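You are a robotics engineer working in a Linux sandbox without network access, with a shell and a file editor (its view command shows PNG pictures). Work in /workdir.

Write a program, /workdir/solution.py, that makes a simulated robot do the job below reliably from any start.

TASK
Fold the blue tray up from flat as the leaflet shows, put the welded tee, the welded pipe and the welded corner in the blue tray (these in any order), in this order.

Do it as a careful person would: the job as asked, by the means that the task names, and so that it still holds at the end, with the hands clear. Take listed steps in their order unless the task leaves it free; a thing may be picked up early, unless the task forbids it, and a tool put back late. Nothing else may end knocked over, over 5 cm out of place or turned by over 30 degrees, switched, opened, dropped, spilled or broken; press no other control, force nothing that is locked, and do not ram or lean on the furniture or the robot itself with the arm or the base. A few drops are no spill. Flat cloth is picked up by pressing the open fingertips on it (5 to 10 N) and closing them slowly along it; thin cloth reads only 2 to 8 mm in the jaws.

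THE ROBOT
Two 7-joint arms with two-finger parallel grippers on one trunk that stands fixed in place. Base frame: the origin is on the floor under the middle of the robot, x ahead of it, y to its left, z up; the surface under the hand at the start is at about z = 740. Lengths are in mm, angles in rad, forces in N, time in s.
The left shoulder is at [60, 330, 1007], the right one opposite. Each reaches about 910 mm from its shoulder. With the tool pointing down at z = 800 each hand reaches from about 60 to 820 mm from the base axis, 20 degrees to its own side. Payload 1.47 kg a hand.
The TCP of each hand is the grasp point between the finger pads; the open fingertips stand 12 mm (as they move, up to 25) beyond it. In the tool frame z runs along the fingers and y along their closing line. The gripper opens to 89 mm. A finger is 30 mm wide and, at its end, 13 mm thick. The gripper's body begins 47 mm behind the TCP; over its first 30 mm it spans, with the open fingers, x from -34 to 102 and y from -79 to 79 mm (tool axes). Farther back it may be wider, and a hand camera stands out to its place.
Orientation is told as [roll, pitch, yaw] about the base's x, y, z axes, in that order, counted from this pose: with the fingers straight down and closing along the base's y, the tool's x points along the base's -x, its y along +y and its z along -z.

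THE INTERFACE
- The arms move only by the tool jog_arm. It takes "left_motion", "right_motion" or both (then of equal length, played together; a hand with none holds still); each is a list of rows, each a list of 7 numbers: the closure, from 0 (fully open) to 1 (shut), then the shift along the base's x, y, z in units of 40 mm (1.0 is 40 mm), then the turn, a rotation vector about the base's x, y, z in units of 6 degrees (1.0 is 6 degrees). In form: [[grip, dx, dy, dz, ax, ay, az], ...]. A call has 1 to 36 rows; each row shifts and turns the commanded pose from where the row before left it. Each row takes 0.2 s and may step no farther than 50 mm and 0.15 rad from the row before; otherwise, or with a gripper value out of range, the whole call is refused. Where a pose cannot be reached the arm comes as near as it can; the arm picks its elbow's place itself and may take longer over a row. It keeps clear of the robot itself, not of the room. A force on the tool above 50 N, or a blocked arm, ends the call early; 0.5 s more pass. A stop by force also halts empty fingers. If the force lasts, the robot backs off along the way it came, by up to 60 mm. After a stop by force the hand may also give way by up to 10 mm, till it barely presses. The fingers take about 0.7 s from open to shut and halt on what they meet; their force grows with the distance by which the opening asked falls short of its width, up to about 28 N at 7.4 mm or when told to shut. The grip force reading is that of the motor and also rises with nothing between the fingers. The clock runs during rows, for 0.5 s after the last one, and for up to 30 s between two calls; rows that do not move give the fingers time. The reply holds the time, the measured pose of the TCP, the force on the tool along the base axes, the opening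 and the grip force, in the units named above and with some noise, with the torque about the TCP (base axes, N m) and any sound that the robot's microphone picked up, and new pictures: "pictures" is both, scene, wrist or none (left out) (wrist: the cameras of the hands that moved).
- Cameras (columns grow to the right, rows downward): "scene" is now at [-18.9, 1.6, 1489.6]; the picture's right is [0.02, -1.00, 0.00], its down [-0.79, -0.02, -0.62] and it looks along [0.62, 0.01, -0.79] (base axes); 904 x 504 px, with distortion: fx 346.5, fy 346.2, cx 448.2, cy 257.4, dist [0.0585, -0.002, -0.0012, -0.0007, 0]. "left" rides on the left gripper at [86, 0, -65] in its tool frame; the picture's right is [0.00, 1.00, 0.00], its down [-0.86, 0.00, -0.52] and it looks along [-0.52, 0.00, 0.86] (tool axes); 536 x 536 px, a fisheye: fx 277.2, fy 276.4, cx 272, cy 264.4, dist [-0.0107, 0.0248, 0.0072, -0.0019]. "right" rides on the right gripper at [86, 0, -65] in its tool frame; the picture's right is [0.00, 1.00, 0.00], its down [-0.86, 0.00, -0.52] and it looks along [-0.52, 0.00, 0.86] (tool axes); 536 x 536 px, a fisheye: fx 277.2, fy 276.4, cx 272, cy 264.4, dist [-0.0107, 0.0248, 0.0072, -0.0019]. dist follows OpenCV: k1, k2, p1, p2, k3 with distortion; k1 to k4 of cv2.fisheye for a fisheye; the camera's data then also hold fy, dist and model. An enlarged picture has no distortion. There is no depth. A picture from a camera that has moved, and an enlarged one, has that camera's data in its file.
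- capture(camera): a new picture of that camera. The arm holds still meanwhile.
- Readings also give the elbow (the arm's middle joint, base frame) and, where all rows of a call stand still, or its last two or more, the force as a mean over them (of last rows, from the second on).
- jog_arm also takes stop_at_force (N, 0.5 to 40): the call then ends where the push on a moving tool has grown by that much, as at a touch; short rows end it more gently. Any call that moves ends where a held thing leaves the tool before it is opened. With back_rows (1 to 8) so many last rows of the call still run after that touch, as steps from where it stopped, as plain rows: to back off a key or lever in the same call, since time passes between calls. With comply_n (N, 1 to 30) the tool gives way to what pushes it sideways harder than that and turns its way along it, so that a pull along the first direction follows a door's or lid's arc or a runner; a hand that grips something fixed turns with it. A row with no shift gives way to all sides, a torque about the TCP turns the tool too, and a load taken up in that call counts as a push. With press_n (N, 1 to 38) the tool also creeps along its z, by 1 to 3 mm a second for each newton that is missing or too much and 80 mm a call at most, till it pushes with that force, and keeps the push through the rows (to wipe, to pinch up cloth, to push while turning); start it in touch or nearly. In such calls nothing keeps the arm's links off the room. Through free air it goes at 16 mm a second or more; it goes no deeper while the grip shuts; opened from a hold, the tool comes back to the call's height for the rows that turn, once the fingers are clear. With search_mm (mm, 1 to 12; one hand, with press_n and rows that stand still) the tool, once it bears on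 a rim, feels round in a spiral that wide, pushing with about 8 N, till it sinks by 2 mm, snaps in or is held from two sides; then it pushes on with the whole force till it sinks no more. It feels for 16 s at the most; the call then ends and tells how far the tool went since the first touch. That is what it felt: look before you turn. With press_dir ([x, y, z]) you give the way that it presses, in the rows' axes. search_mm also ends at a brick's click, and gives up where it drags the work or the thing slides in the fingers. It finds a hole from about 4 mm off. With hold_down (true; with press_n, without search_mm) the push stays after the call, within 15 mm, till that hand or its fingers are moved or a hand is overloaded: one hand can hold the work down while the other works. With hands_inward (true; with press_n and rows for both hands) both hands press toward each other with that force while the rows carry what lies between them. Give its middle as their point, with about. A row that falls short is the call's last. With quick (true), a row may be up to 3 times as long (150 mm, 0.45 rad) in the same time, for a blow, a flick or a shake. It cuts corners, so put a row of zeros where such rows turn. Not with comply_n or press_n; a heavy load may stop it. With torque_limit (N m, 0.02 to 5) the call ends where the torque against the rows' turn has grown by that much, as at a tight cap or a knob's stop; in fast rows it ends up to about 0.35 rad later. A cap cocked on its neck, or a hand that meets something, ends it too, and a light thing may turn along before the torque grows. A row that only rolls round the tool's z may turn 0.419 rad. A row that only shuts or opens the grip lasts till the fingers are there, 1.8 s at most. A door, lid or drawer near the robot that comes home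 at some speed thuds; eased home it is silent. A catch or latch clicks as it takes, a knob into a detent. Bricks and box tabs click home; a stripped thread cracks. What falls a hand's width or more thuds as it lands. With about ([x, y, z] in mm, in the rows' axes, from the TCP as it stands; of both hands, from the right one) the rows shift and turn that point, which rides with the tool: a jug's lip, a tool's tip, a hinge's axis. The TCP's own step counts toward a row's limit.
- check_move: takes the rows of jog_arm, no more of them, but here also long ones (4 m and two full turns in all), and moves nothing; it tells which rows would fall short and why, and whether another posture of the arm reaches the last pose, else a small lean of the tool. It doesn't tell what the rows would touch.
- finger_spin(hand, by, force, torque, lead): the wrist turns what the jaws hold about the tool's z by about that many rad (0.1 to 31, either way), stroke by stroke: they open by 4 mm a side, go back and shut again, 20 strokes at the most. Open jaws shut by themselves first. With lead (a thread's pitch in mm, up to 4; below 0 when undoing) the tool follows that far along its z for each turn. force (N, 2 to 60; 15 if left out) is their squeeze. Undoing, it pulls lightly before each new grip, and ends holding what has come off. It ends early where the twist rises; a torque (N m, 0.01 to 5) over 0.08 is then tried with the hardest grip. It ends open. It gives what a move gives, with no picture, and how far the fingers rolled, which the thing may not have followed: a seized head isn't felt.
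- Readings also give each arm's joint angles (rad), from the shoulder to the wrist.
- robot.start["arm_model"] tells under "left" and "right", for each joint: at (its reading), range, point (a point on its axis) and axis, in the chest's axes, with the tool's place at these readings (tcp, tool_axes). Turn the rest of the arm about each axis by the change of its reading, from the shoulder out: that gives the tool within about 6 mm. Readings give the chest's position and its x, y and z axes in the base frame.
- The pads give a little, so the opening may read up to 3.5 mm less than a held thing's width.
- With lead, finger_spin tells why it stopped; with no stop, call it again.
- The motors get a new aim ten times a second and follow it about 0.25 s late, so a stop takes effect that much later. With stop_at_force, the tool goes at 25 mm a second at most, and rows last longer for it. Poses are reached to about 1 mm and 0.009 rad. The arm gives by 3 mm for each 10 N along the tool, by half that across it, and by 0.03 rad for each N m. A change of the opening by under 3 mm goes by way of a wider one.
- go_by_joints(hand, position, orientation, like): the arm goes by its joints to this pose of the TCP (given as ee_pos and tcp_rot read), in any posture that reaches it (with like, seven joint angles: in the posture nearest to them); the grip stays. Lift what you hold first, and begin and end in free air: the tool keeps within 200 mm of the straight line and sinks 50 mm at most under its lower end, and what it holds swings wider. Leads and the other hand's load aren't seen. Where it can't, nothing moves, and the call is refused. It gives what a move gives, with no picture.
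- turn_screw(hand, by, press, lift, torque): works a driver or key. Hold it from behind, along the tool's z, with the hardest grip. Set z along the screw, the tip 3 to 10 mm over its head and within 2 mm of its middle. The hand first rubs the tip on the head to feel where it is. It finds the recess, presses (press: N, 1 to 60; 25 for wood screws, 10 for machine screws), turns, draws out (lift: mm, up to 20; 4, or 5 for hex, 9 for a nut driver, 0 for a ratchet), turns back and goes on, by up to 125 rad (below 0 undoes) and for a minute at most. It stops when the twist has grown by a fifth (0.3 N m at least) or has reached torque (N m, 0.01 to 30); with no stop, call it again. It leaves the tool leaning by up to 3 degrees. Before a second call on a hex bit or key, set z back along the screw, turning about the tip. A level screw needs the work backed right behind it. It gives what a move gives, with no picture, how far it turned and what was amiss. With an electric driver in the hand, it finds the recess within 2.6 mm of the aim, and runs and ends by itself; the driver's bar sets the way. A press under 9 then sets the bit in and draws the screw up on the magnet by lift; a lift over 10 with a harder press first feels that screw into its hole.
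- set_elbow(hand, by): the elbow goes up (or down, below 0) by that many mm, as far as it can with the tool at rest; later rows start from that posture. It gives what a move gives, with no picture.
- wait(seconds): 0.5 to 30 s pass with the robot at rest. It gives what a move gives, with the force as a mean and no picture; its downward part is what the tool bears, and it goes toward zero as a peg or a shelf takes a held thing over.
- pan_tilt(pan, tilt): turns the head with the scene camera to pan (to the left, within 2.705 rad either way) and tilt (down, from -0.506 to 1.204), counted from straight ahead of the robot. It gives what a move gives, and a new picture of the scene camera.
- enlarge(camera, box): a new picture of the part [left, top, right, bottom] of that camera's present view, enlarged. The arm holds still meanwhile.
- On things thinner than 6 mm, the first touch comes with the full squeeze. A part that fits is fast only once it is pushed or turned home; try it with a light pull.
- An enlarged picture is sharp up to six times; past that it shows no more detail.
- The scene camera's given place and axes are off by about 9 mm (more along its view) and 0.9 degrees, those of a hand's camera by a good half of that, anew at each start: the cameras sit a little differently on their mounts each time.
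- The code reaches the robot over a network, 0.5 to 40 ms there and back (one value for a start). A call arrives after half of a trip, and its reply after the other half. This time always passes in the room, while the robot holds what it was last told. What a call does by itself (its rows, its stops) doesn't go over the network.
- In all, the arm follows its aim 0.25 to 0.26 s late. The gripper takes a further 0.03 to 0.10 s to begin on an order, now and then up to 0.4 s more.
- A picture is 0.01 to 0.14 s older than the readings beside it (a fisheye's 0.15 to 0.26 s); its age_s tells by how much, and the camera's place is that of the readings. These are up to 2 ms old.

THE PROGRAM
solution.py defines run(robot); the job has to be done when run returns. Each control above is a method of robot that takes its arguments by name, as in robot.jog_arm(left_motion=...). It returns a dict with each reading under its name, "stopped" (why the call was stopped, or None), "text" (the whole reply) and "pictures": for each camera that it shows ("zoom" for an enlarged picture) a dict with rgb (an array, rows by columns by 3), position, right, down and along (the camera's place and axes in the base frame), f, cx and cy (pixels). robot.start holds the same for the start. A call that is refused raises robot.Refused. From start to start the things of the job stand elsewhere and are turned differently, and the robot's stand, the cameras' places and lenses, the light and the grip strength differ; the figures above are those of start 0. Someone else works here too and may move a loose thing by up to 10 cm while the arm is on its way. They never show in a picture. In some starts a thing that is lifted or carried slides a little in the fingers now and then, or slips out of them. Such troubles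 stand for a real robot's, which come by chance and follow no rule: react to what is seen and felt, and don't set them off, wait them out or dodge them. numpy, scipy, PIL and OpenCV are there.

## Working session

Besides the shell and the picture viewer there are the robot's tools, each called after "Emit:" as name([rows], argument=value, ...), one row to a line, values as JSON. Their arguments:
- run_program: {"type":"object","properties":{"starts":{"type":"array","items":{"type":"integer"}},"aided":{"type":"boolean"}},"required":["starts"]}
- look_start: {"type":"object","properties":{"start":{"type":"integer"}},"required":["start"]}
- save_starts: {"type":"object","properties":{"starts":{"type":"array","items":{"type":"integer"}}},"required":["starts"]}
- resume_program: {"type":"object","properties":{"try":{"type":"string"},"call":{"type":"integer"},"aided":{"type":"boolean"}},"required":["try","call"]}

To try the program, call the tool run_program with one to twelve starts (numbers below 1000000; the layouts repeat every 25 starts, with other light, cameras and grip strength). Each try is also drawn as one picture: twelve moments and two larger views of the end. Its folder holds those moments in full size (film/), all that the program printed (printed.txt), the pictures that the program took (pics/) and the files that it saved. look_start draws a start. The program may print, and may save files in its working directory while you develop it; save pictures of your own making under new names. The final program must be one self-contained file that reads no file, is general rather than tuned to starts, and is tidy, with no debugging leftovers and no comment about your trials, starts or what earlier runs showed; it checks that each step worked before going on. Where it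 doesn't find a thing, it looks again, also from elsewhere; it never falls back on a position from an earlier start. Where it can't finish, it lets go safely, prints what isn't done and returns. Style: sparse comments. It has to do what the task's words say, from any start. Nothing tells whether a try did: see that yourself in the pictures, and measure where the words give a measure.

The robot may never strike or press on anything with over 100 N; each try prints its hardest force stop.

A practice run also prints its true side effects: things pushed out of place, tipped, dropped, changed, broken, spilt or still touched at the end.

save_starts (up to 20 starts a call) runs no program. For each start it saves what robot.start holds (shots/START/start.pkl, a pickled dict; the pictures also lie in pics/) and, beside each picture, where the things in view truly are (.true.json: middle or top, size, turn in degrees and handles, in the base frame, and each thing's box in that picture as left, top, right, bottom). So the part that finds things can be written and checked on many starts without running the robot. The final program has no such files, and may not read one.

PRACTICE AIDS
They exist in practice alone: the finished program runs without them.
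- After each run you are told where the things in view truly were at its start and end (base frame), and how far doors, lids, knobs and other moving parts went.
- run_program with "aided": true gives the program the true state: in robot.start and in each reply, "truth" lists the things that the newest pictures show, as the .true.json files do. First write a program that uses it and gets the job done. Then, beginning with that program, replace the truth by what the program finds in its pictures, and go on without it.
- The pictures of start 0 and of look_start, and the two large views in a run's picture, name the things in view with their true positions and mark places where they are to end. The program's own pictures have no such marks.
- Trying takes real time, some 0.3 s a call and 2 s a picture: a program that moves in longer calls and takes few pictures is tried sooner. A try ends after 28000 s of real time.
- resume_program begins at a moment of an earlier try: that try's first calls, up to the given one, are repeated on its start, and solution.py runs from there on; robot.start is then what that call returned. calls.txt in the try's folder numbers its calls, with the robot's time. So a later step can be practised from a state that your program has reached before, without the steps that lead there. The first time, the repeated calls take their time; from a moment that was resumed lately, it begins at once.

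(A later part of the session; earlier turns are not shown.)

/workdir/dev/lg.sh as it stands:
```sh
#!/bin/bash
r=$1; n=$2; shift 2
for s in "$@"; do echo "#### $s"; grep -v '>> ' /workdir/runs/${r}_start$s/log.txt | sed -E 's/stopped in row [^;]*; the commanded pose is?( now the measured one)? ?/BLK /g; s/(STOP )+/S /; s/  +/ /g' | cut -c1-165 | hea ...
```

Emit:
run_program(starts=[50,54,69,72], aided=true)

```text
start 50: the program ran to its end; ended at 403 s after 165 calls; force stops 9, the hardest at 50 N; side effects: none; picture: runs/095_start50/film.png
truly, at the start (base frame, mm): blue tray middle [618.0, -36.0, 743.0], turned 74.0 degrees; welded tee middle [564.0, 298.0, 758.0], turned 31.0 degrees; blue tray inside top [614.0, -35.0, 744.0], turned 74.0 degrees; welded pipe middle [548.0, -401.0, 760.0], turned -156.0 degrees; welded corner middle [609.0, -439.0, 758.0], turned -97.0 degrees; blue tray back wall middle [524.0, -9.0, 742.0], turned to 0.0 degrees (shut 90.0, open 0.0); blue tray left inner wall middle [561.0, -237.0, 744.0], turned to -0.0 degrees (shut 90.0, open 0.0); blue tray left back ear middle [488.0, -139.0, 743.0], turned to -0.0 degrees (shut 90.0, open 0.0); blue tray left wall top middle [571.0, -204.0, 744.0], turned to -0.0 degrees (shut 90.0, open 0.0); blue tray right back ear middle [562.0, 120.0, 742.0], turned to 0.4 degrees (shut 90.0, open 0.0); blue tray left outer wall middle [580.0, -171.0, 744.0], turned to -0.3 degrees (shut 90.0, open 0.0); blue tray right outer wall middle [656.0, 99.0, 742.0], turned to 0.2 degrees (shut 90.0, open 0.0); blue tray left front ear middle [675.0, -192.0, 744.0], turned to -0.0 degrees (shut 90.0, open 0.0); blue tray right wall top middle [666.0, 133.0, 742.0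], turned to 0.0 degrees (shut 90.0, open 0.0)
truly, at the end (base frame, mm): blue tray middle [643.0, 10.0, 742.0], turned 81.0 degrees; welded tee middle [564.0, 298.0, 758.0], turned 31.0 degrees; blue tray inside top [639.0, 11.0, 743.0], turned 81.0 degrees; welded pipe middle [548.0, -401.0, 760.0], turned -156.0 degrees; welded corner middle [609.0, -439.0, 758.0], turned -97.0 degrees; blue tray left inner wall middle [609.0, -196.0, 742.0], turned to 0.1 degrees (shut 90.0, open 0.0); long apron middle [604.0, -751.0, 767.0], turned 0.0 degrees; blue tray right back ear middle [570.0, 159.0, 742.0], turned to 0.3 degrees (shut 90.0, open 0.0); blue tray right inner wall middle [677.0, 217.0, 742.0], turned to -0.1 degrees (shut 90.0, open 0.0); blue tray left wall top middle [615.0, -162.0, 742.0], turned to 0.1 degrees (shut 90.0, open 0.0); long apron middle [604.0, -797.0, 767.0], turned 0.0 degrees; blue tray right wall top middle [672.0, 183.0, 742.0], turned to -0.2 degrees (shut 90.0, open 0.0); blue tray left back ear middle [526.0, -107.0, 742.0], turned to 0.5 degrees (shut 90.0, open 0.0)
truly, parts that move: blue tray back wall turns from 90 (shut) to 0 (open) degrees: 0 at the start, 0 to 1.3 on the way, 0.1 at the end; blue tray left inner wall turns from 90 (shut) to 0 (open) degrees: -0 at the start, -0 to 0.1 on the way, 0.1 at the end; blue tray left back ear turns from 90 (shut) to 0 (open) degrees: -0 at the start, -0 to 0.9 on the way, 0.5 at the end; blue tray left wall top turns from 90 (shut) to 0 (open) degrees: -0 at the start, -0.1 to 0.2 on the way, 0.1 at the end; blue tray right back ear turns from 90 (shut) to 0 (open) degrees: 0.4 at the start, -0.3 to 0.8 on the way, 0.3 at the end; blue tray left outer wall turns from 90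 (shut) to 0 (open) degrees: -0.3 at the start, -0.4 to 3.4 on the way, 0.2 at the end; blue tray right outer wall turns from 90 (shut) to 0 (open) degrees: 0.2 at the start, -0.4 to 1.1 on the way, 0.2 at the end; blue tray left front ear turns from 90 (shut) to 0 (open) degrees: -0 at the start, -0 to 1.8 on the way, 0.2 at the end
FREE

start 54: the program ran to its end; ended at 646 s after 405 calls; force stops 5, the hardest at 50 N; side effects: none; picture: runs/095_start54/film.png
truly, at the start (base frame, mm): blue tray middle [575.0, 10.0, 743.0], turned 139.0 degrees; welded tee middle [548.0, 291.0, 758.0], turned 26.0 degrees; blue tray inside top [573.0, 7.0, 744.0], turned 139.0 degrees; welded pipe middle [502.0, -254.0, 760.0], turned 11.0 degrees; welded corner middle [681.0, -272.0, 758.0], turned -160.0 degrees; blue tray right front ear middle [537.0, 172.0, 745.0], turned to -0.1 degrees (shut 90.0, open 0.0); blue tray right wall top middle [443.0, 125.0, 743.0], turned to -0.1 degrees (shut 90.0, open 0.0); blue tray right outer wall middle [470.0, 102.0, 743.0], turned to -0.2 degrees (shut 90.0, open 0.0); blue tray front wall middle [640.0, 84.0, 745.0], turned to -0.2 degrees (shut 90.0, open 0.0); blue tray right inner wall middle [417.0, 148.0, 743.0], turned to 0.1 degrees (shut 90.0, open 0.0); blue tray right back ear middle [410.0, 26.0, 742.0], turned to 0.1 degrees (shut 90.0, open 0.0); blue tray back wall middle [511.0, -64.0, 742.0], turned to 1.4 degrees (shut 90.0, open 0.0); blue tray left front ear middle [740.0, -5.0, 746.0], turned to 1.4 degrees (shut 90.0, open 0.0); blue tray left back ear middle [613.0, -151.0, 742.0], turned to 0.5 degrees (shut 90.0, open 0.0); leaflet middle [867.0, 2.0, 874.0], turned -85.0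 degrees; blue tray left outer wall middle [681.0, -82.0, 744.0], turned to 1.3 degrees (shut 90.0, open 0.0)
truly, at the end (base frame, mm): blue tray middle [608.0, 74.0, 743.0], turned 130.0 degrees; welded tee middle [586.0, 389.0, 758.0], turned 30.0 degrees; blue tray inside top [605.0, 71.0, 744.0], turned 130.0 degrees; welded pipe middle [502.0, -254.0, 760.0], turned 11.0 degrees; welded corner middle [681.0, -272.0, 758.0], turned -160.0 degrees; blue tray right inner wall middle [475.0, 235.0, 743.0], turned to 0.1 degrees (shut 90.0, open 0.0); long apron middle [554.0, -701.0, 767.0], turned 0.0 degrees; blue tray right wall top middle [496.0, 208.0, 743.0], turned to -0.1 degrees (shut 90.0, open 0.0); blue tray right front ear middle [596.0, 239.0, 744.0], turned to -0.2 degrees (shut 90.0, open 0.0); long apron middle [554.0, -747.0, 767.0], turned 0.0 degrees; blue tray right outer wall middle [519.0, 182.0, 743.0], turned to 0.1 degrees (shut 90.0, open 0.0); long rib middle [554.0, -793.0, 767.0], turned 0.0 degrees; blue tray right back ear middle [448.0, 116.0, 741.0], turned to 0.1 degrees (shut 90.0, open 0.0)
truly, parts that move: blue tray right front ear turns from 90 (shut) to 0 (open) degrees: -0.1 at the start, -0.4 to 1.1 on the way, -0.2 at the end; blue tray right wall top turns from 90 (shut) to 0 (open) degrees: -0.1 at the start, -0.4 to 0.1 on the way, -0.1 at the end; blue tray right outer wall turns from 90 (shut) to 0 (open) degrees: -0.2 at the start, -0.3 to 1 on the way, 0.1 at the end; blue tray front wall turns from 90 (shut) to 0 (open) degrees: -0.2 at the start, -0.6 to 2.6 on the way, -0.5 at the end; blue tray right inner wall turns from 90 (shut) to 0 (open) degrees: 0.1 at the start, -0.5 to 0.2 on the way, 0.1 at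 the end; blue tray right back ear turns from 90 (shut) to 0 (open) degrees: 0.1 at the start, -0.1 to 0.7 on the way, 0.1 at the end; blue tray back wall turns from 90 (shut) to 0 (open) degrees: 1.4 at the start, 0.3 to 2 on the way, 0.9 at the end; blue tray left front ear turns from 90 (shut) to 0 (open) degrees: 1.4 at the start, -2.5 to 2.9 on the way, -0.9 at the end
the blank stays caught under the leaflet

start 69: the program ran to its end; ended at 660 s after 208 calls; force stops 0; side effects: none; picture: runs/095_start69/film.png
truly, at the start (base frame, mm): blue tray middle [666.0, -18.0, 742.0], turned 92.0 degrees; welded tee middle [434.0, 114.0, 758.0], turned 158.0 degrees; blue tray inside top [662.0, -18.0, 744.0], turned 92.0 degrees; welded pipe middle [454.0, -385.0, 760.0], turned -40.0 degrees; welded corner middle [608.0, -392.0, 758.0], turned -89.0 degrees; blue tray right back ear middle [565.0, 114.0, 742.0], turned to -0.0 degrees (shut 90.0, open 0.0); blue tray back wall middle [567.0, -21.0, 742.0], turned to 0.0 degrees (shut 90.0, open 0.0); blue tray right outer wall middle [661.0, 122.0, 742.0], turned to -0.0 degrees (shut 90.0, open 0.0); blue tray right wall top middle [660.0, 157.0, 742.0], turned to -0.0 degrees (shut 90.0, open 0.0); blue tray right inner wall middle [659.0, 191.0, 742.0], turned to -0.0 degrees (shut 90.0, open 0.0); blue tray left back ear middle [573.0, -155.0, 742.0], turned to 0.0 degrees (shut 90.0, open 0.0); blue tray right front ear middle [758.0, 120.0, 744.0], turned to 1.3 degrees (shut 90.0, open 0.0); blue tray left inner wall middle [672.0, -227.0, 742.0], turned to -0.0 degrees (shut 90.0, open 0.0); blue tray front wall middle [764.0, -15.0, 743.0], turned to -0.3 degrees (shut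 90.0, open 0.0); blue tray left wall top middle [671.0, -192.0, 742.0], turned to -0.0 degrees (shut 90.0, open 0.0); blue tray left outer wall middle [670.0, -158.0, 742.0], turned to -0.0 degrees (shut 90.0, open 0.0)
truly, at the end (base frame, mm): blue tray middle [658.0, -5.0, 743.0], turned 89.0 degrees; welded tee middle [434.0, 114.0, 758.0], turned 158.0 degrees; blue tray inside top [654.0, -5.0, 745.0], turned 89.0 degrees; welded pipe middle [454.0, -385.0, 760.0], turned -40.0 degrees; welded corner middle [608.0, -392.0, 758.0], turned -89.0 degrees; long apron middle [604.0, -751.0, 767.0], turned 0.0 degrees; blue tray left inner wall middle [656.0, -214.0, 742.0], turned to -0.1 degrees (shut 90.0, open 0.0); blue tray right inner wall middle [660.0, 204.0, 747.0], turned to -0.1 degrees (shut 90.0, open 0.0); blue tray left back ear middle [560.0, -139.0, 742.0], turned to 1.0 degrees (shut 90.0, open 0.0); blue tray right back ear middle [563.0, 131.0, 746.0], turned to 0.3 degrees (shut 90.0, open 0.0); blue tray left wall top middle [657.0, -180.0, 742.0], turned to -0.0 degrees (shut 90.0, open 0.0); long apron middle [604.0, -797.0, 767.0], turned 0.0 degrees; blue tray right wall top middle [660.0, 170.0, 747.0], turned to -0.1 degrees (shut 90.0, open 0.0)
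truly, parts that move: blue tray right back ear turns from 90 (shut) to 0 (open) degrees: -0 at the start, -0 to 0.3 on the way, 0.3 at the end; blue tray back wall turns from 90 (shut) to 0 (open) degrees: 0 at the start, -0.1 to 0.7 on the way, -0.1 at the end; blue tray right outer wall turns from 90 (shut) to 0 (open) degrees: -0 at the start, -0 to 0.3 on the way, 0.2 at the end; blue tray right wall top turns from 90 (shut) to 0 (open) degrees: -0 at the start, -0.1 to -0 on the way, -0.1 at the end; blue tray right inner wall turns from 90 (shut) to 0 (open) degrees: -0 at the start, -0.1 to -0 on the way, -0.1 at the end; blue tray left back ear turns from 90 (shut) to 0 (open) degrees: 0 at the start, 0 to 1 on the way, 1 at the end; blue tray right front ear turns from 90 (shut) to 0 (open) degrees: 1.3 at the start, -0.5 to 1.3 on the way, -0.3 at the end; blue tray left inner wall turns from 90 (shut) to 0 (open) degrees: -0 at the start, -0.1 to -0 on the way, -0.1 at the end
the blank stays caught under the leaflet

start 72: the program ran to its end; ended at 524 s after 346 calls; force stops 0; side effects: none; picture: runs/095_start72/film.png
truly, at the start (base frame, mm): blue tray middle [596.0, 22.0, 743.0], turned -138.0 degrees; welded tee middle [548.0, 405.0, 758.0], turned -66.0 degrees; blue tray inside top [599.0, 19.0, 745.0], turned -138.0 degrees; welded pipe middle [683.0, -272.0, 760.0], turned 153.0 degrees; welded corner middle [650.0, -200.0, 758.0], turned -83.0 degrees; blue tray right inner wall middle [441.0, -118.0, 743.0], turned to 0.0 degrees (shut 90.0, open 0.0); blue tray right wall top middle [467.0, -95.0, 743.0], turned to 0.0 degrees (shut 90.0, open 0.0); blue tray front wall middle [531.0, 95.0, 742.0],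 turned to 1.7 degrees (shut 90.0, open 0.0); blue tray right outer wall middle [493.0, -72.0, 743.0], turned to -0.0 degrees (shut 90.0, open 0.0); blue tray right back ear middle [561.0, -140.0, 746.0], turned to -0.0 degrees (shut 90.0, open 0.0); blue tray right front ear middle [432.0, 4.0, 742.0], turned to 0.1 degrees (shut 90.0, open 0.0); blue tray left front ear middle [632.0, 184.0, 742.0], turned to 0.0 degrees (shut 90.0, open 0.0); blue tray left outer wall middle [700.0, 116.0, 744.0], turned to 0.6 degrees (shut 90.0, open 0.0); blue tray back wall middle [662.0, -51.0, 746.0], turned to -0.9 degrees (shut 90.0, open 0.0); blue tray left wall top middle [726.0, 139.0, 744.0], turned to 1.0 degrees (shut 90.0, open 0.0); blue tray left inner wall middle [752.0, 162.0, 746.0], turned to 1.0 degrees (shut 90.0, open 0.0)
truly, at the end (base frame, mm): blue tray middle [602.0, 19.0, 742.0], turned -138.0 degrees; welded tee middle [548.0, 405.0, 758.0], turned -66.0 degrees; blue tray inside top [605.0, 16.0, 744.0], turned -138.0 degrees; welded pipe middle [683.0, -272.0, 760.0], turned 153.0 degrees; welded corner middle [650.0, -200.0, 758.0], turned -83.0 degrees; long apron middle [604.0, -651.0, 767.0], turned 0.0 degrees; long apron middle [604.0, -697.0, 767.0], turned 0.0 degrees; long rib middle [604.0, -743.0, 767.0], turned 0.0 degrees; blue tray right inner wall middle [448.0, -122.0, 742.0], turned to 0.0 degrees (shut 90.0, open 0.0); blue tray right back ear middle [568.0, -144.0, 744.0], turned to -0.2 degrees (shut 90.0, open 0.0); blue tray left front ear middle [637.0, 181.0, 742.0], turned to 0.2 degrees (shut 90.0, open 0.0); long rib middle [604.0, -789.0, 767.0], turned 0.0 degrees; blue tray right wall top middle [473.0, -99.0,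 742.0], turned to -0.0 degrees (shut 90.0, open 0.0)
truly, parts that move: blue tray right inner wall turns from 90 (shut) to 0 (open) degrees: 0 at the start, 0 to 0 on the way, 0 at the end; blue tray right wall top turns from 90 (shut) to 0 (open) degrees: 0 at the start, -0.3 to 0 on the way, -0 at the end; blue tray front wall turns from 90 (shut) to 0 (open) degrees: 1.7 at the start, 0.5 to 1.7 on the way, 1.1 at the end; blue tray right outer wall turns from 90 (shut) to 0 (open) degrees: -0 at the start, -0.1 to 0.6 on the way, -0 at the end; blue tray right back ear turns from 90 (shut) to 0 (open) degrees: -0 at the start, -0.3 to -0 on the way, -0.2 at the end; blue tray right front ear turns from 90 (shut) to 0 (open) degrees: 0.1 at the start, 0 to 0.6 on the way, 0.5 at the end; blue tray left front ear turns from 90 (shut) to 0 (open) degrees: 0 at the start, 0 to 1.3 on the way, 0.2 at the end; blue tray left outer wall turns from 90 (shut) to 0 (open) degrees: 0.6 at the start, 0 to 1.4 on the way, 0.5 at the end
the blank stays caught under the leaflet
```

```bash
cd /workdir; dev/lg.sh 095 40 50 54 69 72
```

```text
#### 50
== 10 t=11 T 614 -28 -16 L 750 -88 -1 w:16@108 e:21@160 | true T 618 -36 -16
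== 30 t=51 T 602 -28 -15 L 738 -87 0 w:18@107 e:24@161 | true T 607 -36 -15
 54 t=101 P [-53 77 2] [ 6 1 36] F [-13 152 12] [-24 0 10] T 615 -32 -16 L 753 -94 0 w:16@112 e:21@162 
 72 t=165 P [-53 76 2] [12 2 39] F [ -5 152 12] [-23 0 11] T 621 -33 -16 L 760 -96 0 w:15@114 e:20@163 
 88 t=242 P [-54 75 2] [15 2 38] F [ 3 151 12] [-20 -1 8] T 624 -34 -16 L 766 -95 -1 w:10@117 e:14@161 
S 116 t=304 P [-68 29 2] [-2 -1 9] F [ 21 154 16] [ 0 -1 -1] T 644 10 -9 L 806 -31 0 
== 134 t=328 T 640 12 -9 L 802 -28 0 | true T 643 10 -9
== 140 t=328 T 640 13 -9 L 802 -28 0 | true T 643 10 -9
== 146 t=328 T 640 13 -9 L 802 -28 0 | true T 643 10 -9
== 152 t=328 T 640 12 -9 L 802 -28 0 | true T 643 10 -9
FREE
#### 54
== 11 t=14 T 564 -9 53 L 764 -25 11 e:1@7 i:12@-81 | true T 574 -9 55
== 32 t=58 T 555 -39 60 L 762 -50 19 e:2@29 i:11@-59 | true T 565 -39 62
== 53 t=102 T 538 -44 64 L 752 -62 23 e:4@53 i:12@-38 | true T 547 -44 66
== 74 t=148 T 523 -49 68 L 750 -69 28 e:4@76 i:11@-15 | true T 531 -50 71
 88 t=189 P [-33 -53 -24] [ 4 -6 16] F [-25 -42 15] [-6 1 5] T 532 -47 70 L 765 -74 29 e:3@88 i:11@-2 
S == 114 t=222 T 523 -29 69 L 770 -70 29 i:4@12 | true T 530 -15 68
== 135 t=268 T 526 27 64 L 778 -59 24 i:5@39 | true T 535 39 64
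S drag: BLK 
== 150 t=310 T 532 63 60 L 787 -64 20 i:5@66 | true T 542 73 60
== 171 t=354 T 534 97 57 L 792 -67 18 i:4@92 | true T 548 104 57
 !! hand gap 9 at 174
 !! hand gap 9 at 175
 197 t=405 P [ -78 -120 1] [ 5 1 26] F [21 56 18] [-3 -1 5] T 563 118 55 L 811 -76 13 i:6@108 
== 221 t=433 T 556 118 52 L 805 -99 14 e:3@209 i:8@123 | true T 566 123 53
== 242 t=478 T 548 131 50 L 796 -105 11 i:1@133 | true T 566 126 50
== 263 t=522 T 553 128 45 L 780 -129 7 i:2@134 | true T 572 120 46
S drag: BLK 
== 278 t=560 T 581 125 42 L 792 -142 3 i:2@132 | true T 600 118 42
S drag: BLK 
== 293 t=597 T 597 87 41 L 808 -182 3 | true T 613 83 42
S drag: BLK 
== 309 t=631 T 591 81 39 L 789 -195 1 i:2@132 | true T 608 74 40
the blank stays caught under the leaflet
#### 69
== 11 t=13 T 653 -19 1 L 783 -80 15 w:43@112 e:47@192 | true T 665 -17 2
== 32 t=52 T 639 -21 3 L 770 -80 16 w:42@111 e:46@192 | true T 653 -20 3
 !! hand gap 9 at 35
 !! hand gap 9 at 36
 !! hand gap 11 at 37
 58 t=103 P [-78 48 1] [ 4 0 36] F [ -6 158 14] [-24 1 10] T 659 -17 2 L 791 -78 17 w:44@115 e:49@193 
 76 t=165 P [-78 49 2] [11 2 38] F [ 0 157 13] [-24 1 13] T 662 -17 2 L 799 -78 17 w:39@122 e:44@193 
 90 t=239 P [-78 49 1] [13 4 38] F [ 6 155 13] [-23 -1 10] T 664 -17 2 L 805 -78 17 w:36@128 e:40@194 
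 102 t=302 P [-78 49 1] [16 3 38] F [ 9 154 13] [-22 -2 11] T 665 -17 2 L 810 -80 18 w:35@134 e:40@195 
 114 t=380 P [-78 49 1] [15 4 37] F [ 13 153 13] [-24 -2 11] T 666 -17 2 L 814 -80 18 w:32@138 e:37@195 
 126 t=447 P [-79 49 1] [18 2 39] F [ 16 152 13] [-23 -3 12] T 667 -17 2 L 817 -79 18 w:30@140 e:35@195 
 138 t=515 P [-79 49 2] [17 3 38] F [ 18 151 13] [-24 -2 12] T 668 -17 2 L 821 -78 18 w:27@144 e:32@195 
 155 t=577 P [-85 49 2] [ 0 -1 6] F [ 20 148 14] [-4 0 5] T 669 -16 1 L 825 -78 19 w:29@145 e:35@195 
== 171 t=597 T 662 -24 0 L 821 -89 19 w:27@149 e:34@196 | true T 671 -16 1
== 192 t=640 T 649 -12 0 L 808 -81 18 w:27@150 e:34@193 | true T 658 -5 -1
the blank stays caught under the leaflet
#### 72
== 10 t=11 T 586 38 -49 L 782 -14 7 e:13@73 i:45@175 | true T 590 29 -51
== 31 t=51 T 576 38 -50 L 775 -20 8 e:12@78 i:47@177 | true T 580 28 -51
BLK 54 t=102 P [-73 55 1] [ 1 1 12] F [ -7 146 17] [-2 0 3] T 594 29 -51 L 790 -30 8 e:14@76 s:0@124 i:49@175 
BLK BLK BLK BLK 115 t=163 P [-75 49 1] [ 9 2 36] F [ 14 149 18] [-18 2 12] T 616 24 -48 L 810 -27 8 e:15@72 i:46@177 
BLK == 155 t=206 T 619 34 -49 L 816 -18 8 e:13@76 i:45@176 | true T 624 24 -50
== 176 t=252 T 593 29 -48 L 794 -21 9 e:12@77 i:45@177 | true T 598 20 -49
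== 197 t=297 T 590 30 -48 L 790 -20 9 e:12@77 i:46@176 | true T 595 20 -49
== 218 t=343 T 588 28 -48 L 789 -21 10 e:11@77 i:45@177 | true T 594 18 -48
 238 t=394 P [-74 55 0] [ 2 3 37] F [ 2 144 14] [-9 0 7] T 606 19 -49 L 804 -33 10 e:14@70 s:1@125 i:49@175 
BLK BLK == 304 t=461 T 622 27 -47 L 820 -18 10 e:14@69 i:47@176 | true T 628 17 -48
== 325 t=507 T 598 28 -47 L 799 -18 10 e:12@76 i:45@176 | true T 602 19 -48
the blank stays caught under the leaflet
```

```bash
cd /workdir; cat src/d_free.py; cat src/f_job.py; cat src/x_run.py
```

```text
def under(tray, leaflet):
    """The flat blank's rim points that lie behind the leaflet's foot, or nearly so, in the leaflet's axes."""
    points = leaflet.local(Tray(*tray.pose()).points())
    return points[(points[:, 0] > -5) & (np.abs(points[:, 1]) < leaflet.HALF + 5)]


def apart(leaflet, other, mm, degrees):
    middles = [easel.at(Leaflet.DEPTH / 2, 0, 0) for easel in (leaflet, other)]
    return norm(middles[0] - middles[1]) > mm or abs(leaflet.yaw - other.yaw) > degrees


def between(leaflet, goal):
    """The leaflet at short steps on its way to a goal."""
    count = int(norm((goal.pose() - leaflet.pose()) * (1, 1, 4)) / 6) + 2
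    return [leaflet.moved(*pose) for pose in np.linspace(leaflet.pose(), goal.pose(), count)]


class Edge:
    """A hand whose fingers lean toward a yaw, told by the middle of their lowest edge."""

    def __init__(self, arms, hand, yaw, lean, width, camera_above=True):
        self.arms, self.hand, self.yaw, self.grip = arms, hand, yaw, closure(width)
        self.tilt = ry(-lean) @ rz(180 * camera_above) @ DOWN
        self.corner = vec(-15 if camera_above else 15, 0, finger_length(self.grip))

    def pose(self, point, drawn_back=0, turned=0):
        rot = rz(self.yaw + turned) @ self.tilt
        return point - rot @ (self.corner + UP * drawn_back), rot, self.grip

    def where(self):
        place, rot = self.arms.pose(self.hand)
        return place + rot @ self.corner

    def force(self):
        return self.arms.force(self.hand)

    def corrected(self, change):
        """The way to an aim that changes the force on the edge by so much."""
        step = -0.8 * self.arms.give(self.hand, change)
        place, rot = self.arms.aim[self.hand]
        return [self.pose(place + rot @ self.corner + step * min(1, 12 / (norm(step) + 0.1)))]

    def turning_point(self):
        """A waypoint at which the wrist is halfway round to the pose with the camera above."""
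        return vec(540, 330 * SIDE[self.hand], 960), rz(100 * SIDE[self.hand]) @ DOWN, self.grip


def body(pose):
    boxes = [np.stack(np.meshgrid(*(np.linspace(*span, 6) for span in box)), axis=-1) for box in HAND_BODY]
    return pose[0] + np.reshape(boxes, (-1, 3)) @ pose[1].T


class Catch:
    """The blank caught under the leaflet's foot. One hand pins the blank, the other can push the leaflet off it."""

    def __init__(self, arms, tray, leaflet):
        self.arms, self.tray, self.leaflet = arms, tray, leaflet
        depths, places, _ = under(tray, leaflet).T
        self.line = np.clip(np.average(places, weights=(depths + 6) ** 3), -180, 180)
        self.fence = Edge(arms, nearer_hand(self.post(0, 0)), leaflet.yaw, 35, OPENING)
        self.pin = Edge(arms, OTHER[self.fence.hand], leaflet.yaw, 33, 44, camera_above=False)
        spots = {leaflet_spot: self.room(leaflet.at(*leaflet_spot, CARD)) - 0.5 * abs(leaflet_spot[1] - self.line)
                 for leaflet_spot in ((-x, self.line + y) for x in range(150, 280, 10) for y in range(-120, 121, 10))}
        self.spots = [leaflet.at(*spot, CARD) for spot in sorted(spots, key=spots.get, reverse=True)]

    def room(self, spot):
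        """How far the blank can creep away under the fingers on a spot."""
        return next((d for d in range(0, 55, 5) if not all(
            self.tray.covers(spot + self.leaflet.rot @ vec(-d, 33 * s, 0)) for s in SIGNS)), 55) or -999

    def post(self, gap, height):
        return self.leaflet.at(-gap, np.clip(self.line, -148, 148), height)

    def bear(self, seconds, changes):
        """Changes the forces on the hands and lets them settle. False if a jolt came between."""
        try:
            self.arms.both({edge.hand: edge.corrected(change) for edge, change in changes}, step=4)
        except Trouble:
            return False
        if self.arms.call('wait', seconds=seconds)['stopped']:
            self.arms.aim.update({edge.hand: self.arms.pose(edge.hand) for edge, _ in changes})
            return False
        return True

    def way_to(self, spot):
        return self.pin.pose(spot + (0, 120 * SIDE[self.pin.hand], 0), 90), self.pin.pose(spot, 25)

    def pin_down(self, force):
        """Presses on the best spot that the other hand leaves free, and returns it."""
        arms, pin = self.arms, self.pin
        other = body(arms.pose(self.fence.hand))
        for spot, turned in product(self.spots[:40], (15, 30, 0)):
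            pin.yaw = self.leaflet.yaw - turned * SIDE[pin.hand]
            way = self.way_to(spot)
            if self.room(spot) > 10 and clearance(way[-1], other) > 8 and arms.reaches(pin.hand, *way, pin.pose(spot)):
                arms.move(pin.hand, *way)
                arms.settle(pin.hand)
                arms.move(pin.hand, pin.pose(spot - arms.give(pin.hand, UP * force)), step=6)
                return spot
        raise Trouble('no place to pin the blank')

    def unpin(self):
        for _ in range(3):
            self.bear(0.5, [(self.pin, UP * 3 - self.pin.force())])
        self.arms.move(self.pin.hand, *self.way_to(vec(*self.pin.where()[:2], TABLE + CARD))[::-1], step=20)

    def drag(self, goal):
        """Slides the blank under the fingertips so that the leaflet, if it comes along, arrives at the goal."""
        arms, pin, leaflet = self.arms, self.pin, self.leaflet
        spot = leaflet.local(self.pin_down(22))
        sink = arms.give(pin.hand, UP * 22)
        arms.move(pin.hand, *[pin.pose(easel.at(*spot) - sink, 0, easel.yaw - leaflet.yaw) for easel in between(leaflet, goal)])
        pin.yaw += goal.yaw - leaflet.yaw
        self.unpin()

    def push(self, home):
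        """Leans on the leaflet's foot till the leaflet, with the blank or without, is a little past its home."""
        arms, pin, fence, axes = self.arms, self.pin, self.fence, self.leaflet.rot
        arms.move(fence.hand, fence.turning_point(), fence.pose(self.post(30, 150)), fence.pose(self.post(30, 14)))
        arms.move(fence.hand, fence.pose(self.post(6, 14)), step=8)
        room = self.room(self.pin_down(25))
        stop = min(20, home.local(fence.where())[0] + room + 15)
        until, most = arms.state['clock'] + 900, PUSH
        while arms.state['clock'] < until and home.local(fence.where())[0] < stop and pin.where()[2] > TABLE - 9:
            force, off = fence.force() @ axes, (fence.where() - self.post(0, 14)) @ axes
            push = min(most, 8 - force[0])
            change = vec(-push, 0.5 * off[1], 0.5 * (push + off[2])) - force
            press = np.clip(min(PRESS, 16 + most) - pin.force()[2], -10, 10)
            size = max(norm(change), abs(press))
            calm = self.bear(0.5 if size > 5 else 5 if size > 3 else 20, [(fence, axes @ change), (pin, UP * press)])
            most = min(PUSH, most + 1) if calm else max(12, most - 6)
        for _ in range(3):
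            self.bear(0.5, [(fence, -fence.force()), (pin, UP * (20 - pin.force()[2]))])
        place = fence.where() - axes[:, 0] * 25
        self.unpin()
        arms.move(fence.hand, fence.pose(place), fence.pose(place + UP * 140), fence.turning_point())


def put_back(arms, leaflet, home):
    """Slides the leaflet, held lightly between its board's side edges."""
    def poses(hand, easel, *spots):
        return [edges[hand].pose(easel.at(x, (Leaflet.HALF + 13 + gap) * SIDE[hand], z), 0, easel.yaw) for x, gap, z in spots]

    edges, ways = {}, {}
    for hand in HANDS:
        for lean in 45, 55, 65:
            edges[hand] = Edge(arms, hand, 0, lean, 0)
            ways[hand] = [edges[hand].turning_point(), *poses(hand, leaflet, (-30, 30, 120), (34, 30, 50))]
            if arms.reaches(hand, *ways[hand], *poses(hand, leaflet, (40, 0, 14))):
                break
    for hand in HANDS:
        arms.move(hand, *ways[hand])
    arms.settle(*HANDS)
    arms.both({hand: poses(hand, leaflet, (34, 25, 14), (34, -6, 14)) for hand in HANDS}, step=6)
    arms.both({hand: [poses(hand, easel, (34, -6, 14))[0] for easel in between(leaflet, home)] + STILL * 2 for hand in HANDS})
    arms.both({hand: poses(hand, home, (34, 15, 16)) for hand in HANDS}, step=4)
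    arms.both({hand: poses(hand, home, (34, 25, 60), (-50, 30, 130)) for hand in HANDS})


# Half sizes of the rectangles round the blank that have to be free of parts while it is slid and while it is folded.
SLIDING_ROOM = ((170, 205), (105, 320), (210, 110))
FOLDING_ROOM = ((175, 205), (100, 370), (210, 110))
# Freeing the blank is given up after so many pushes without gain, or so many seconds.
PATIENCE, LONGEST = 6, 14000


class Job:
    def __init__(self, robot):
        self.arms = Arms(robot)
        self.eyes = Eyes(self.arms)
        self.tray = self.table = self.leaflet_home = None
        self.parts, self.inside = [], []
        self.locked = set()

    def look(self):
        self.arms.rest(*HANDS)
        self.tray = self.eyes.measure(self.tray)

    def glance(self):
        """Finds the flat blank, the table and the leaflet in pictures of one moment."""
        self.arms.rest(*HANDS)
        self.tray = self.eyes.calibrate(self.eyes.search(Tray(0, 0, 0)), roving=())
        self.table = Table(self.eyes.wide())

    def survey(self):
        """Finds the table, the leaflet and the parts that are not in the tray."""
        self.look()
        self.table = Table(self.eyes.wide())
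        missing = [name for name in PRISMS if all(name != part.name for part in self.inside)]
        self.parts = self.eyes.find_parts(self.table, self.things(), missing)

    def things(self, *parts):
        return [self.tray, *parts] + ([self.table.leaflet] if self.table.leaflet else [])

    def attempt(self, step, *args):
        """Runs a step. If it goes wrong, the fingers let go and the hands rise."""
        try:
            step(*args)
            return True
        except Trouble as trouble:
            print(f'{step.__name__}: {trouble}')
            self.arms.withdraw()
            return False

    def caught(self):
        """How deep the blank reaches under the leaflet; None if it lies clear of it."""
        points = under(self.tray, self.table.leaflet) if self.table.leaflet else ()
        return points[:, 0].max() if len(points) else None

    def tidy_leaflet(self):
        """Puts the leaflet back if freeing the blank has moved it, unless the blank has come to lie in its place."""
        for _ in range(3):
            leaflet, home = self.table.leaflet, self.leaflet_home
            if not (leaflet and home and apart(leaflet, home, 30, 12)):
                return
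            if self.caught() is not None:
                self.attempt(Catch(self.arms, self.tray, leaflet).drag, home)
            elif not len(under(self.tray, home)):
                self.attempt(put_back, self.arms, leaflet, home)
            self.glance()

    def free_blank(self):
        """If the blank is caught under the leaflet: draws both nearer and pushes the leaflet back, while that gains."""
        self.glance()
        least, idle, drags = np.inf, 0, 0
        while (depth := self.caught()) is not None:
            leaflet = self.table.leaflet
            home = self.leaflet_home = self.leaflet_home or leaflet
            near = home.shifted(-28 * home.rot[:, 0])
            if depth < least - 3:
                least, idle = depth, 0
            if idle >= PATIENCE or self.arms.state['clock'] > LONGEST:
                self.tidy_leaflet()
                raise GiveUp('the blank stays caught under the leaflet')
            catch = Catch(self.arms, self.tray, leaflet)
            if drags == 0 or drags < 3 and apart(leaflet, near, 25, 6):
                self.attempt(catch.drag, near)
                drags += 1
            else:
                self.attempt(catch.push, home)
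                idle, drags = idle + 1, 0
            self.glance()
        self.tidy_leaflet()

    def stations(self):
        """The poses through which the blank slides to where both hands can work on it."""
        front = self.table.front(40)
        x = front + 170 if front < 345 else min(front + 110, max(500, front + 85))
        goal, now = vec(max(x, 470), 40, 0), self.tray.pose()
        count = int(max(abs(now[2]) / 12, norm(goal[:2] - now[:2]) / 40)) + 1
        return np.linspace(now, goal, count + 1)

    def in_the_way(self, place, stations, margin=0):
        rooms = [(station, SLIDING_ROOM) for station in stations] + [(stations[-1], FOLDING_ROOM)]
        return any(np.all(np.abs(Thing(*station).local(place)[:2]) < vec(*half) + margin)
                   for station, halves in rooms for half in halves)

    def parking_place(self, hand, part, stations):
        """The nearest free place out of the blank's way, else one from where the other hand can take the part on."""
        others = cloud(self.things(*[p for p in self.parts if p.name != part.name]))
        places = [place for place in (vec(x, y, TABLE) for x in range(360, 720, 20) for y in range(-610, 611, 20))
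                  if self.table.margin(place) > 55 and 330 < norm(place - shoulder(hand)) < 630
                  and norm((others - place)[:, :2]).min() > 65]
        places = ([place for place in places if not self.in_the_way(place, stations, 15)]
                  or [place for place in places if place[1] * SIDE[hand] < -25])
        if not places:
            raise Trouble(f'no room to put the {part.name} aside')
        place = min(places, key=lambda place: norm(place - part.centre))
        swing = heading(place - shoulder(hand)) - heading(part.centre - shoulder(hand))
        return part.moved(*place[:2], part.yaw + swing)

    def shift_part(self, part, stations=None):
        """Puts a part in the tray, or aside if the blank has stations to pass or the part is too far off for that."""
        hand, others = nearer_hand(part.centre), [p for p in self.parts if p is not part]
        hover(self.arms, hand, part.centre, 130, self.things(*self.parts))
        views = [self.eyes.around(hand, [part.centre], 75, 0.8)]
        part = max(climb(part, views, (4, 2, 1, 0.5)), read_part([part.name], part.centre, views),
                   key=lambda p: likeness(p, views))
        if coverage(part, views) < 0.7:
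            raise Trouble(f'the {part.name} is not where it was')
        grasp = plan_grasp(self.arms, hand, part, self.things(*others))
        aside = stations is not None or grasp.lean
        if aside:
            goal = self.parking_place(hand, part, self.stations()[-1:] if stations is None else stations)
        else:
            goal = goal_in_tray(hand, grasp, self.tray, self.inside)
        pick(self.arms, hand, grasp)
        bring(self.arms, hand, grasp, goal, 0 if aside else CARD)
        if not aside:
            self.inside.append(goal)

    def place_blank(self):
        for _ in range(12):
            self.survey()
            stations = self.stations()
            blocking = [part for part in self.parts if self.in_the_way(part.centre, stations)]
            if blocking:
                self.attempt(self.shift_part, min(blocking, key=lambda part: part.centre[0]), stations)
            elif np.any(np.abs(stations[-1] - stations[0]) > (8, 20, 4)):
                self.attempt(carry, self.arms, self.tray, stations[1:])
                self.tray = self.tray.moved(*stations[-1])
            else:
                return
        raise GiveUp('the blank could not be slid to a place to fold it')

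    def close_end(self, hand):
        arms, tray, end, other = self.arms, self.tray, SIDE[hand], OTHER[hand]
        (hold_end if -end in self.locked else brace_ears)(arms, tray, other)
        clicks = arms.clicks
        pinched = (pinch_end if tray.bend['outer', end] > 80 else roll_end)(arms, tray, hand)
        let_go(arms, other)
        if pinched:
            press_home(arms, tray, hand)
        if arms.clicks > clicks:
            self.locked.add(end)
        leave_end(arms, hand)

    def next_fold(self, tried):
        """The step that the tray needs next, with its arguments, and the bends that it should leave."""
        bend, given = self.tray.bend, (self.arms, self.tray)
        self.locked = {end for end in self.locked if bend['outer', end] > 80}
        ends = [((self.close_end, hand), {(name, end): 90 for name in ('outer', 'strip', 'inner')}, end)
                for hand, end in SIDE.items() if end not in self.locked]
        for step, expected, end in ends:
            if bend['outer', end] > 25:
                return step, expected
        if not self.locked:
            if min(bend['wall', s] for s in SIGNS) < 6:
                return (prise_walls, *given, tried[prise_walls]), {('wall', s): 11 for s in SIGNS}
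            for hand, side in SIDE.items():
                if bend['wall', side] < 65:
                    return (raise_wall, *given, hand), {('wall', side): 82}
        for hand, end in SIDE.items():
            sides = [s for s in (-1, 1) if bend['ear', s, end] < (84 if tried[fold_ears] < 6 else 70)]
            if sides:
                return (fold_ears, *given, hand, sides), {('ear', s, end): 90 for s in sides}
        if not self.locked:
            if min(self.tray.flap(e) for e in SIGNS) < 7:
                return (prise_flaps, *given, tried[prise_flaps]), {('inner', e): 13 for e in SIGNS}
            if min(bend['wall', s] for s in SIGNS) < 79.5 and tried[tuck_walls] < 2:
                return (tuck_walls, *given, 'left', SIGNS), {('wall', s): 82 for s in SIGNS}
        return ends[0][:2] if ends else (None, None)

    def fold(self):
        tried = Counter()
        while True:
            step, expected = self.next_fold(tried)
            if not step:
                return
            tried[step[0]] += 1
            if tried[step[0]] > 8:
                raise GiveUp(f'{step[0].__name__} failed again and again')
            if self.attempt(*step):
                self.tray = self.tray.bent(expected)
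            self.look()

    def check_inside(self):
        """Looks down into the tray and notes which parts lie there."""
        hover(self.arms, 'left', self.tray.at(40, 0, 0), 190, self.things())
        view = self.eyes.around('left', self.tray.solids(), 10, 0.8)
        self.inside = read_contents(self.tray, view, self.inside)

    def fill(self):
        for _ in range(12):
            self.survey()
            if self.parts:
                if self.attempt(self.shift_part, min(self.parts, key=lambda part: part.centre[0])):
                    continue
            self.attempt(self.check_inside)
            if len(self.inside) == len(PRISMS):
                return
        raise GiveUp('not all parts were found and moved')

    def work(self):
        self.arms.rest(*HANDS)
        self.eyes.turn_head(0, 0.9)
        self.free_blank()
        self.tray = self.eyes.calibrate(Tray(*self.tray.pose()))
        self.place_blank()
        self.tidy_leaflet()
        self.tray = self.eyes.calibrate(self.tray)
        self.fold()
        self.fill()


def run(robot):
    job = Job(robot)
    try:
        job.work()
    except (GiveUp, Trouble, robot.Refused) as reason:
        job.arms.withdraw()
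        left = ['folding the tray'] * (len(job.locked) < 2)
        left += [f'the {name}' for name in PRISMS if all(name != part.name for part in job.inside)]
        print(f'Not done: {", ".join(left)} ({reason}).')
    with suppress(GiveUp):
        job.arms.rest(*HANDS)
PUSH, PRESS, CAP, EVERY = 27, 38, 500, 60
LAST = [-99, 0]
def truth_now(job):
    if not TRUTH: return None, None
    TRUTH.pop('leaflet', None); _note(job.arms.robot.capture(camera='scene'))
    return true_tray(), true_leaflet() if 'leaflet' in TRUTH else None
def state(t, l): return '' if not t else ' '.join(['T %d %d %d' % (*t.centre[:2], t.yaw)] + ['%s=%.0f' % (k[0], v) for k, v in t.bend.items() if abs(v) > 6] + (['L %d %d %d' % (*l.centre[:2], l.yaw)] + ['%s:%.0f@%.0f' % (n[0][0], p[:, 0].max(), p[:, 1].mean()) for n, p in overlaps(t, l).items()] if l else []))
def WATCH_TUG(g, end=''):
    arms = g.arms; sunk = g.pin.where()[2] < TABLE - 9 and not LAST[1]
    if sunk: LAST[1] = 1; shot('sunk', [g.pin.where()], 70); cv2.imwrite('sunk_hand.png', JOB[0].eyes.around(g.pin.hand, [g.pin.where()], 60).picture['rgb'][..., ::-1])
    if arms.state['clock'] < LAST[0] + EVERY and not sunk: return
    LAST[0] = arms.state['clock']
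    t, l = truth_now(JOB[0]); I = lambda v: np.round(v).astype(int); L = g.leaflet
    print('  ', arms.n, 't=%.0f' % arms.state['clock'], 'P', I((t or g.tray).local(g.pin.where())), I(g.pin.force() @ L.rot), 'F', I(JOB[0].leaflet_home.local(g.fence.where())), I(g.fence.force() @ L.rot), state(t, l), end)
    if arms.state['clock'] > CAP + 300: raise Trouble('dev cap')
_wrap(Catch, 'bear', lambda s, r, *a: WATCH_TUG(s))
def _gl(job, r):
    l = job.table.leaflet; LAST[0] = job.arms.state['clock'] - EVERY + 50
    print('==', job.arms.n, 't=%.0f' % job.arms.state['clock'], state(Tray(*job.tray.pose()), l), '| true', state(truth_now(job)[0], None))
    topview(job, 'top%04d.png' % job.arms.n)
_wrap(Job, 'glance', _gl)
def MAIN(robot):
    global LONGEST
    LONGEST = CAP
    job = Job(robot); job.arms.rest(*HANDS); job.eyes.turn_head(0, 0.9)
    try: job.free_blank(); print('FREE')
    except GiveUp as e: print(e)
```

```bash
cd /workdir; python3 dev/tops.py 095_start54; ls runs/095_start54 | head -50; cat runs/095_start54/printed.txt | head -40; cat dev/tops.py
```

```text
calls.txt
film
film.png
log.txt
pics
printed.txt
rec.pkl
shot_86_sunk.png
solution.py
sunk_hand.png
top0011.png
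top0032.png
top0053.png
top0074.png
top0114.png
top0135.png
top0150.png
top0171.png
top0221.png
top0242.png
top0263.png
top0278.png
top0293.png
top0309.png
trace.txt
the blank stays caught under the leaflet
import sys, glob, cv2, numpy as np
rows = []
for d in sys.argv[1:]:
    ims = [cv2.resize(cv2.imread(f), None, None, .45, .45, cv2.INTER_AREA) for f in sorted(glob.glob('/workdir/runs/%s/top*.png' % d))]
    rows.append([ims[i] for i in sorted({0, len(ims) // 3, 2 * len(ims) // 3, len(ims) - 1})])
n = max(map(len, rows))
cv2.imwrite('/tmp/tops.png', np.vstack([np.hstack(r + [r[0] * 0] * (n - len(r))) for r in rows]))
```

View /tmp/tops.png

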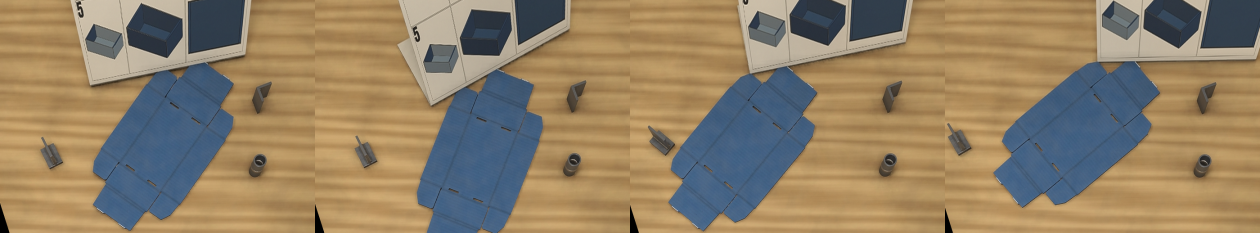

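```bash
cd /workdir; for d in runs/0[7-9]*; do s=${d##*start}; l=$((s%25)); case $l in 3|8|9|18|21|22|17|19) echo "$d L$l $(tail -n1 $d/calls.txt | cut -c1-40)";; esac; done; cat dev/lg.sh; nproc
```

```text
runs/077_start3 L3 86 574.0 s enlarge
runs/077_start8 L8 22 37.4 s jog_arm
runs/077_start9 L9 14 30.0 s jog_arm
runs/078_start8 L8 11 26.6 s jog_arm
runs/078_start9 L9 53 97.2 s enlarge
runs/079_start8 L8 10 25.9 s jog_arm
runs/079_start9 L9 49 70.6 s capture
runs/080_start8 L8 9 19.4 s jog_arm
runs/080_start9 L9 90 164.6 s capture
runs/081_start8 L8 109 131.8 s jog_arm
runs/081_start9 L9 196 252.9 s enlarge
runs/082_start17 L17 9 19.4 s enlarge
runs/082_start18 L18 8 15.1 s enlarge
runs/082_start19 L19 9 18.5 s enlarge
runs/082_start21 L21 8 15.6 s enlarge
runs/082_start22 L22 9 21.1 s enlarge
runs/083_start18 L18 35 117.7 s capture
runs/083_start19 L19 7 12.4 s capture
runs/084_start17 L17 18 109.3 s capture
runs/084_start19 L19 18 109.3 s capture
runs/084_start21 L21 17 105.8 s capture
runs/084_start22 L22 18 111.3 s capture
runs/084_start8 L8 17 108.5 s capture
runs/085_start21 L21 11 20.0 s enlarge
runs/085_start3 L3 12 24.9 s enlarge
runs/086_start22 L22 10 19.1 s enlarge
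runs/086_start9 L9 10 19.9 s enlarge
runs/087_start22 L22 178 474.6 s enlarge
runs/087_start9 L9 123 411.0 s enlarge
runs/088_start22 L22 27 41.7 s capture
runs/088_start8 L8 26 39.9 s capture
runs/088_start9 L9 27 43.5 s capture
runs/089_start22 L22 213 417.0 s enlarge
runs/089_start8 L8 160 237.1 s enlarge
runs/089_start9 L9 225 489.2 s enlarge
runs/090_start18 L18 511 2040.1 s enlarge
runs/090_start19 L19 339 912.3 s enlarge
runs/090_start22 L22 542 2585.9 s enlarge
runs/090_start9 L9 379 1006.0 s enlarge
runs/091_start19 L19 1072 1587.5 s enlarge
runs/091_start22 L22 1169 3279.7 s enlarge
runs/091_start8 L8 747 1364.4 s enlarge
runs/091_start9 L9 647 997.3 s jog_arm
runs/092_start21 L21 105 181.9 s enlarge
runs/092_start22 L22 153 254.5 s enlarge
runs/092_start3 L3 115 365.5 s enlarge
runs/092_start9 L9 122 295.7 s enlarge
runs/093_start21 L21 469 633.6 s enlarge
runs/093_start22 L22 281 560.4 s enlarge
runs/093_start8 L8 261 442.2 s enlarge
runs/094_start59 L9 1640 2894.8 s enlarge
runs/094_start68 L18 944 1472.8 s jog_arm
runs/095_start69 L19 208 660.0 s enlarge
runs/095_start72 L22 346 524.4 s enlarge
#!/bin/bash
r=$1; n=$2; shift 2
for s in "$@"; do echo "#### $s"; grep -v '>> ' /workdir/runs/${r}_start$s/log.txt | sed -E 's/stopped in row [^;]*; the commanded pose is?( now the measured one)? ?/BLK /g; s/(STOP )+/S /; s/  +/ /g' | cut -c1-165 | head -$n; done
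2
```

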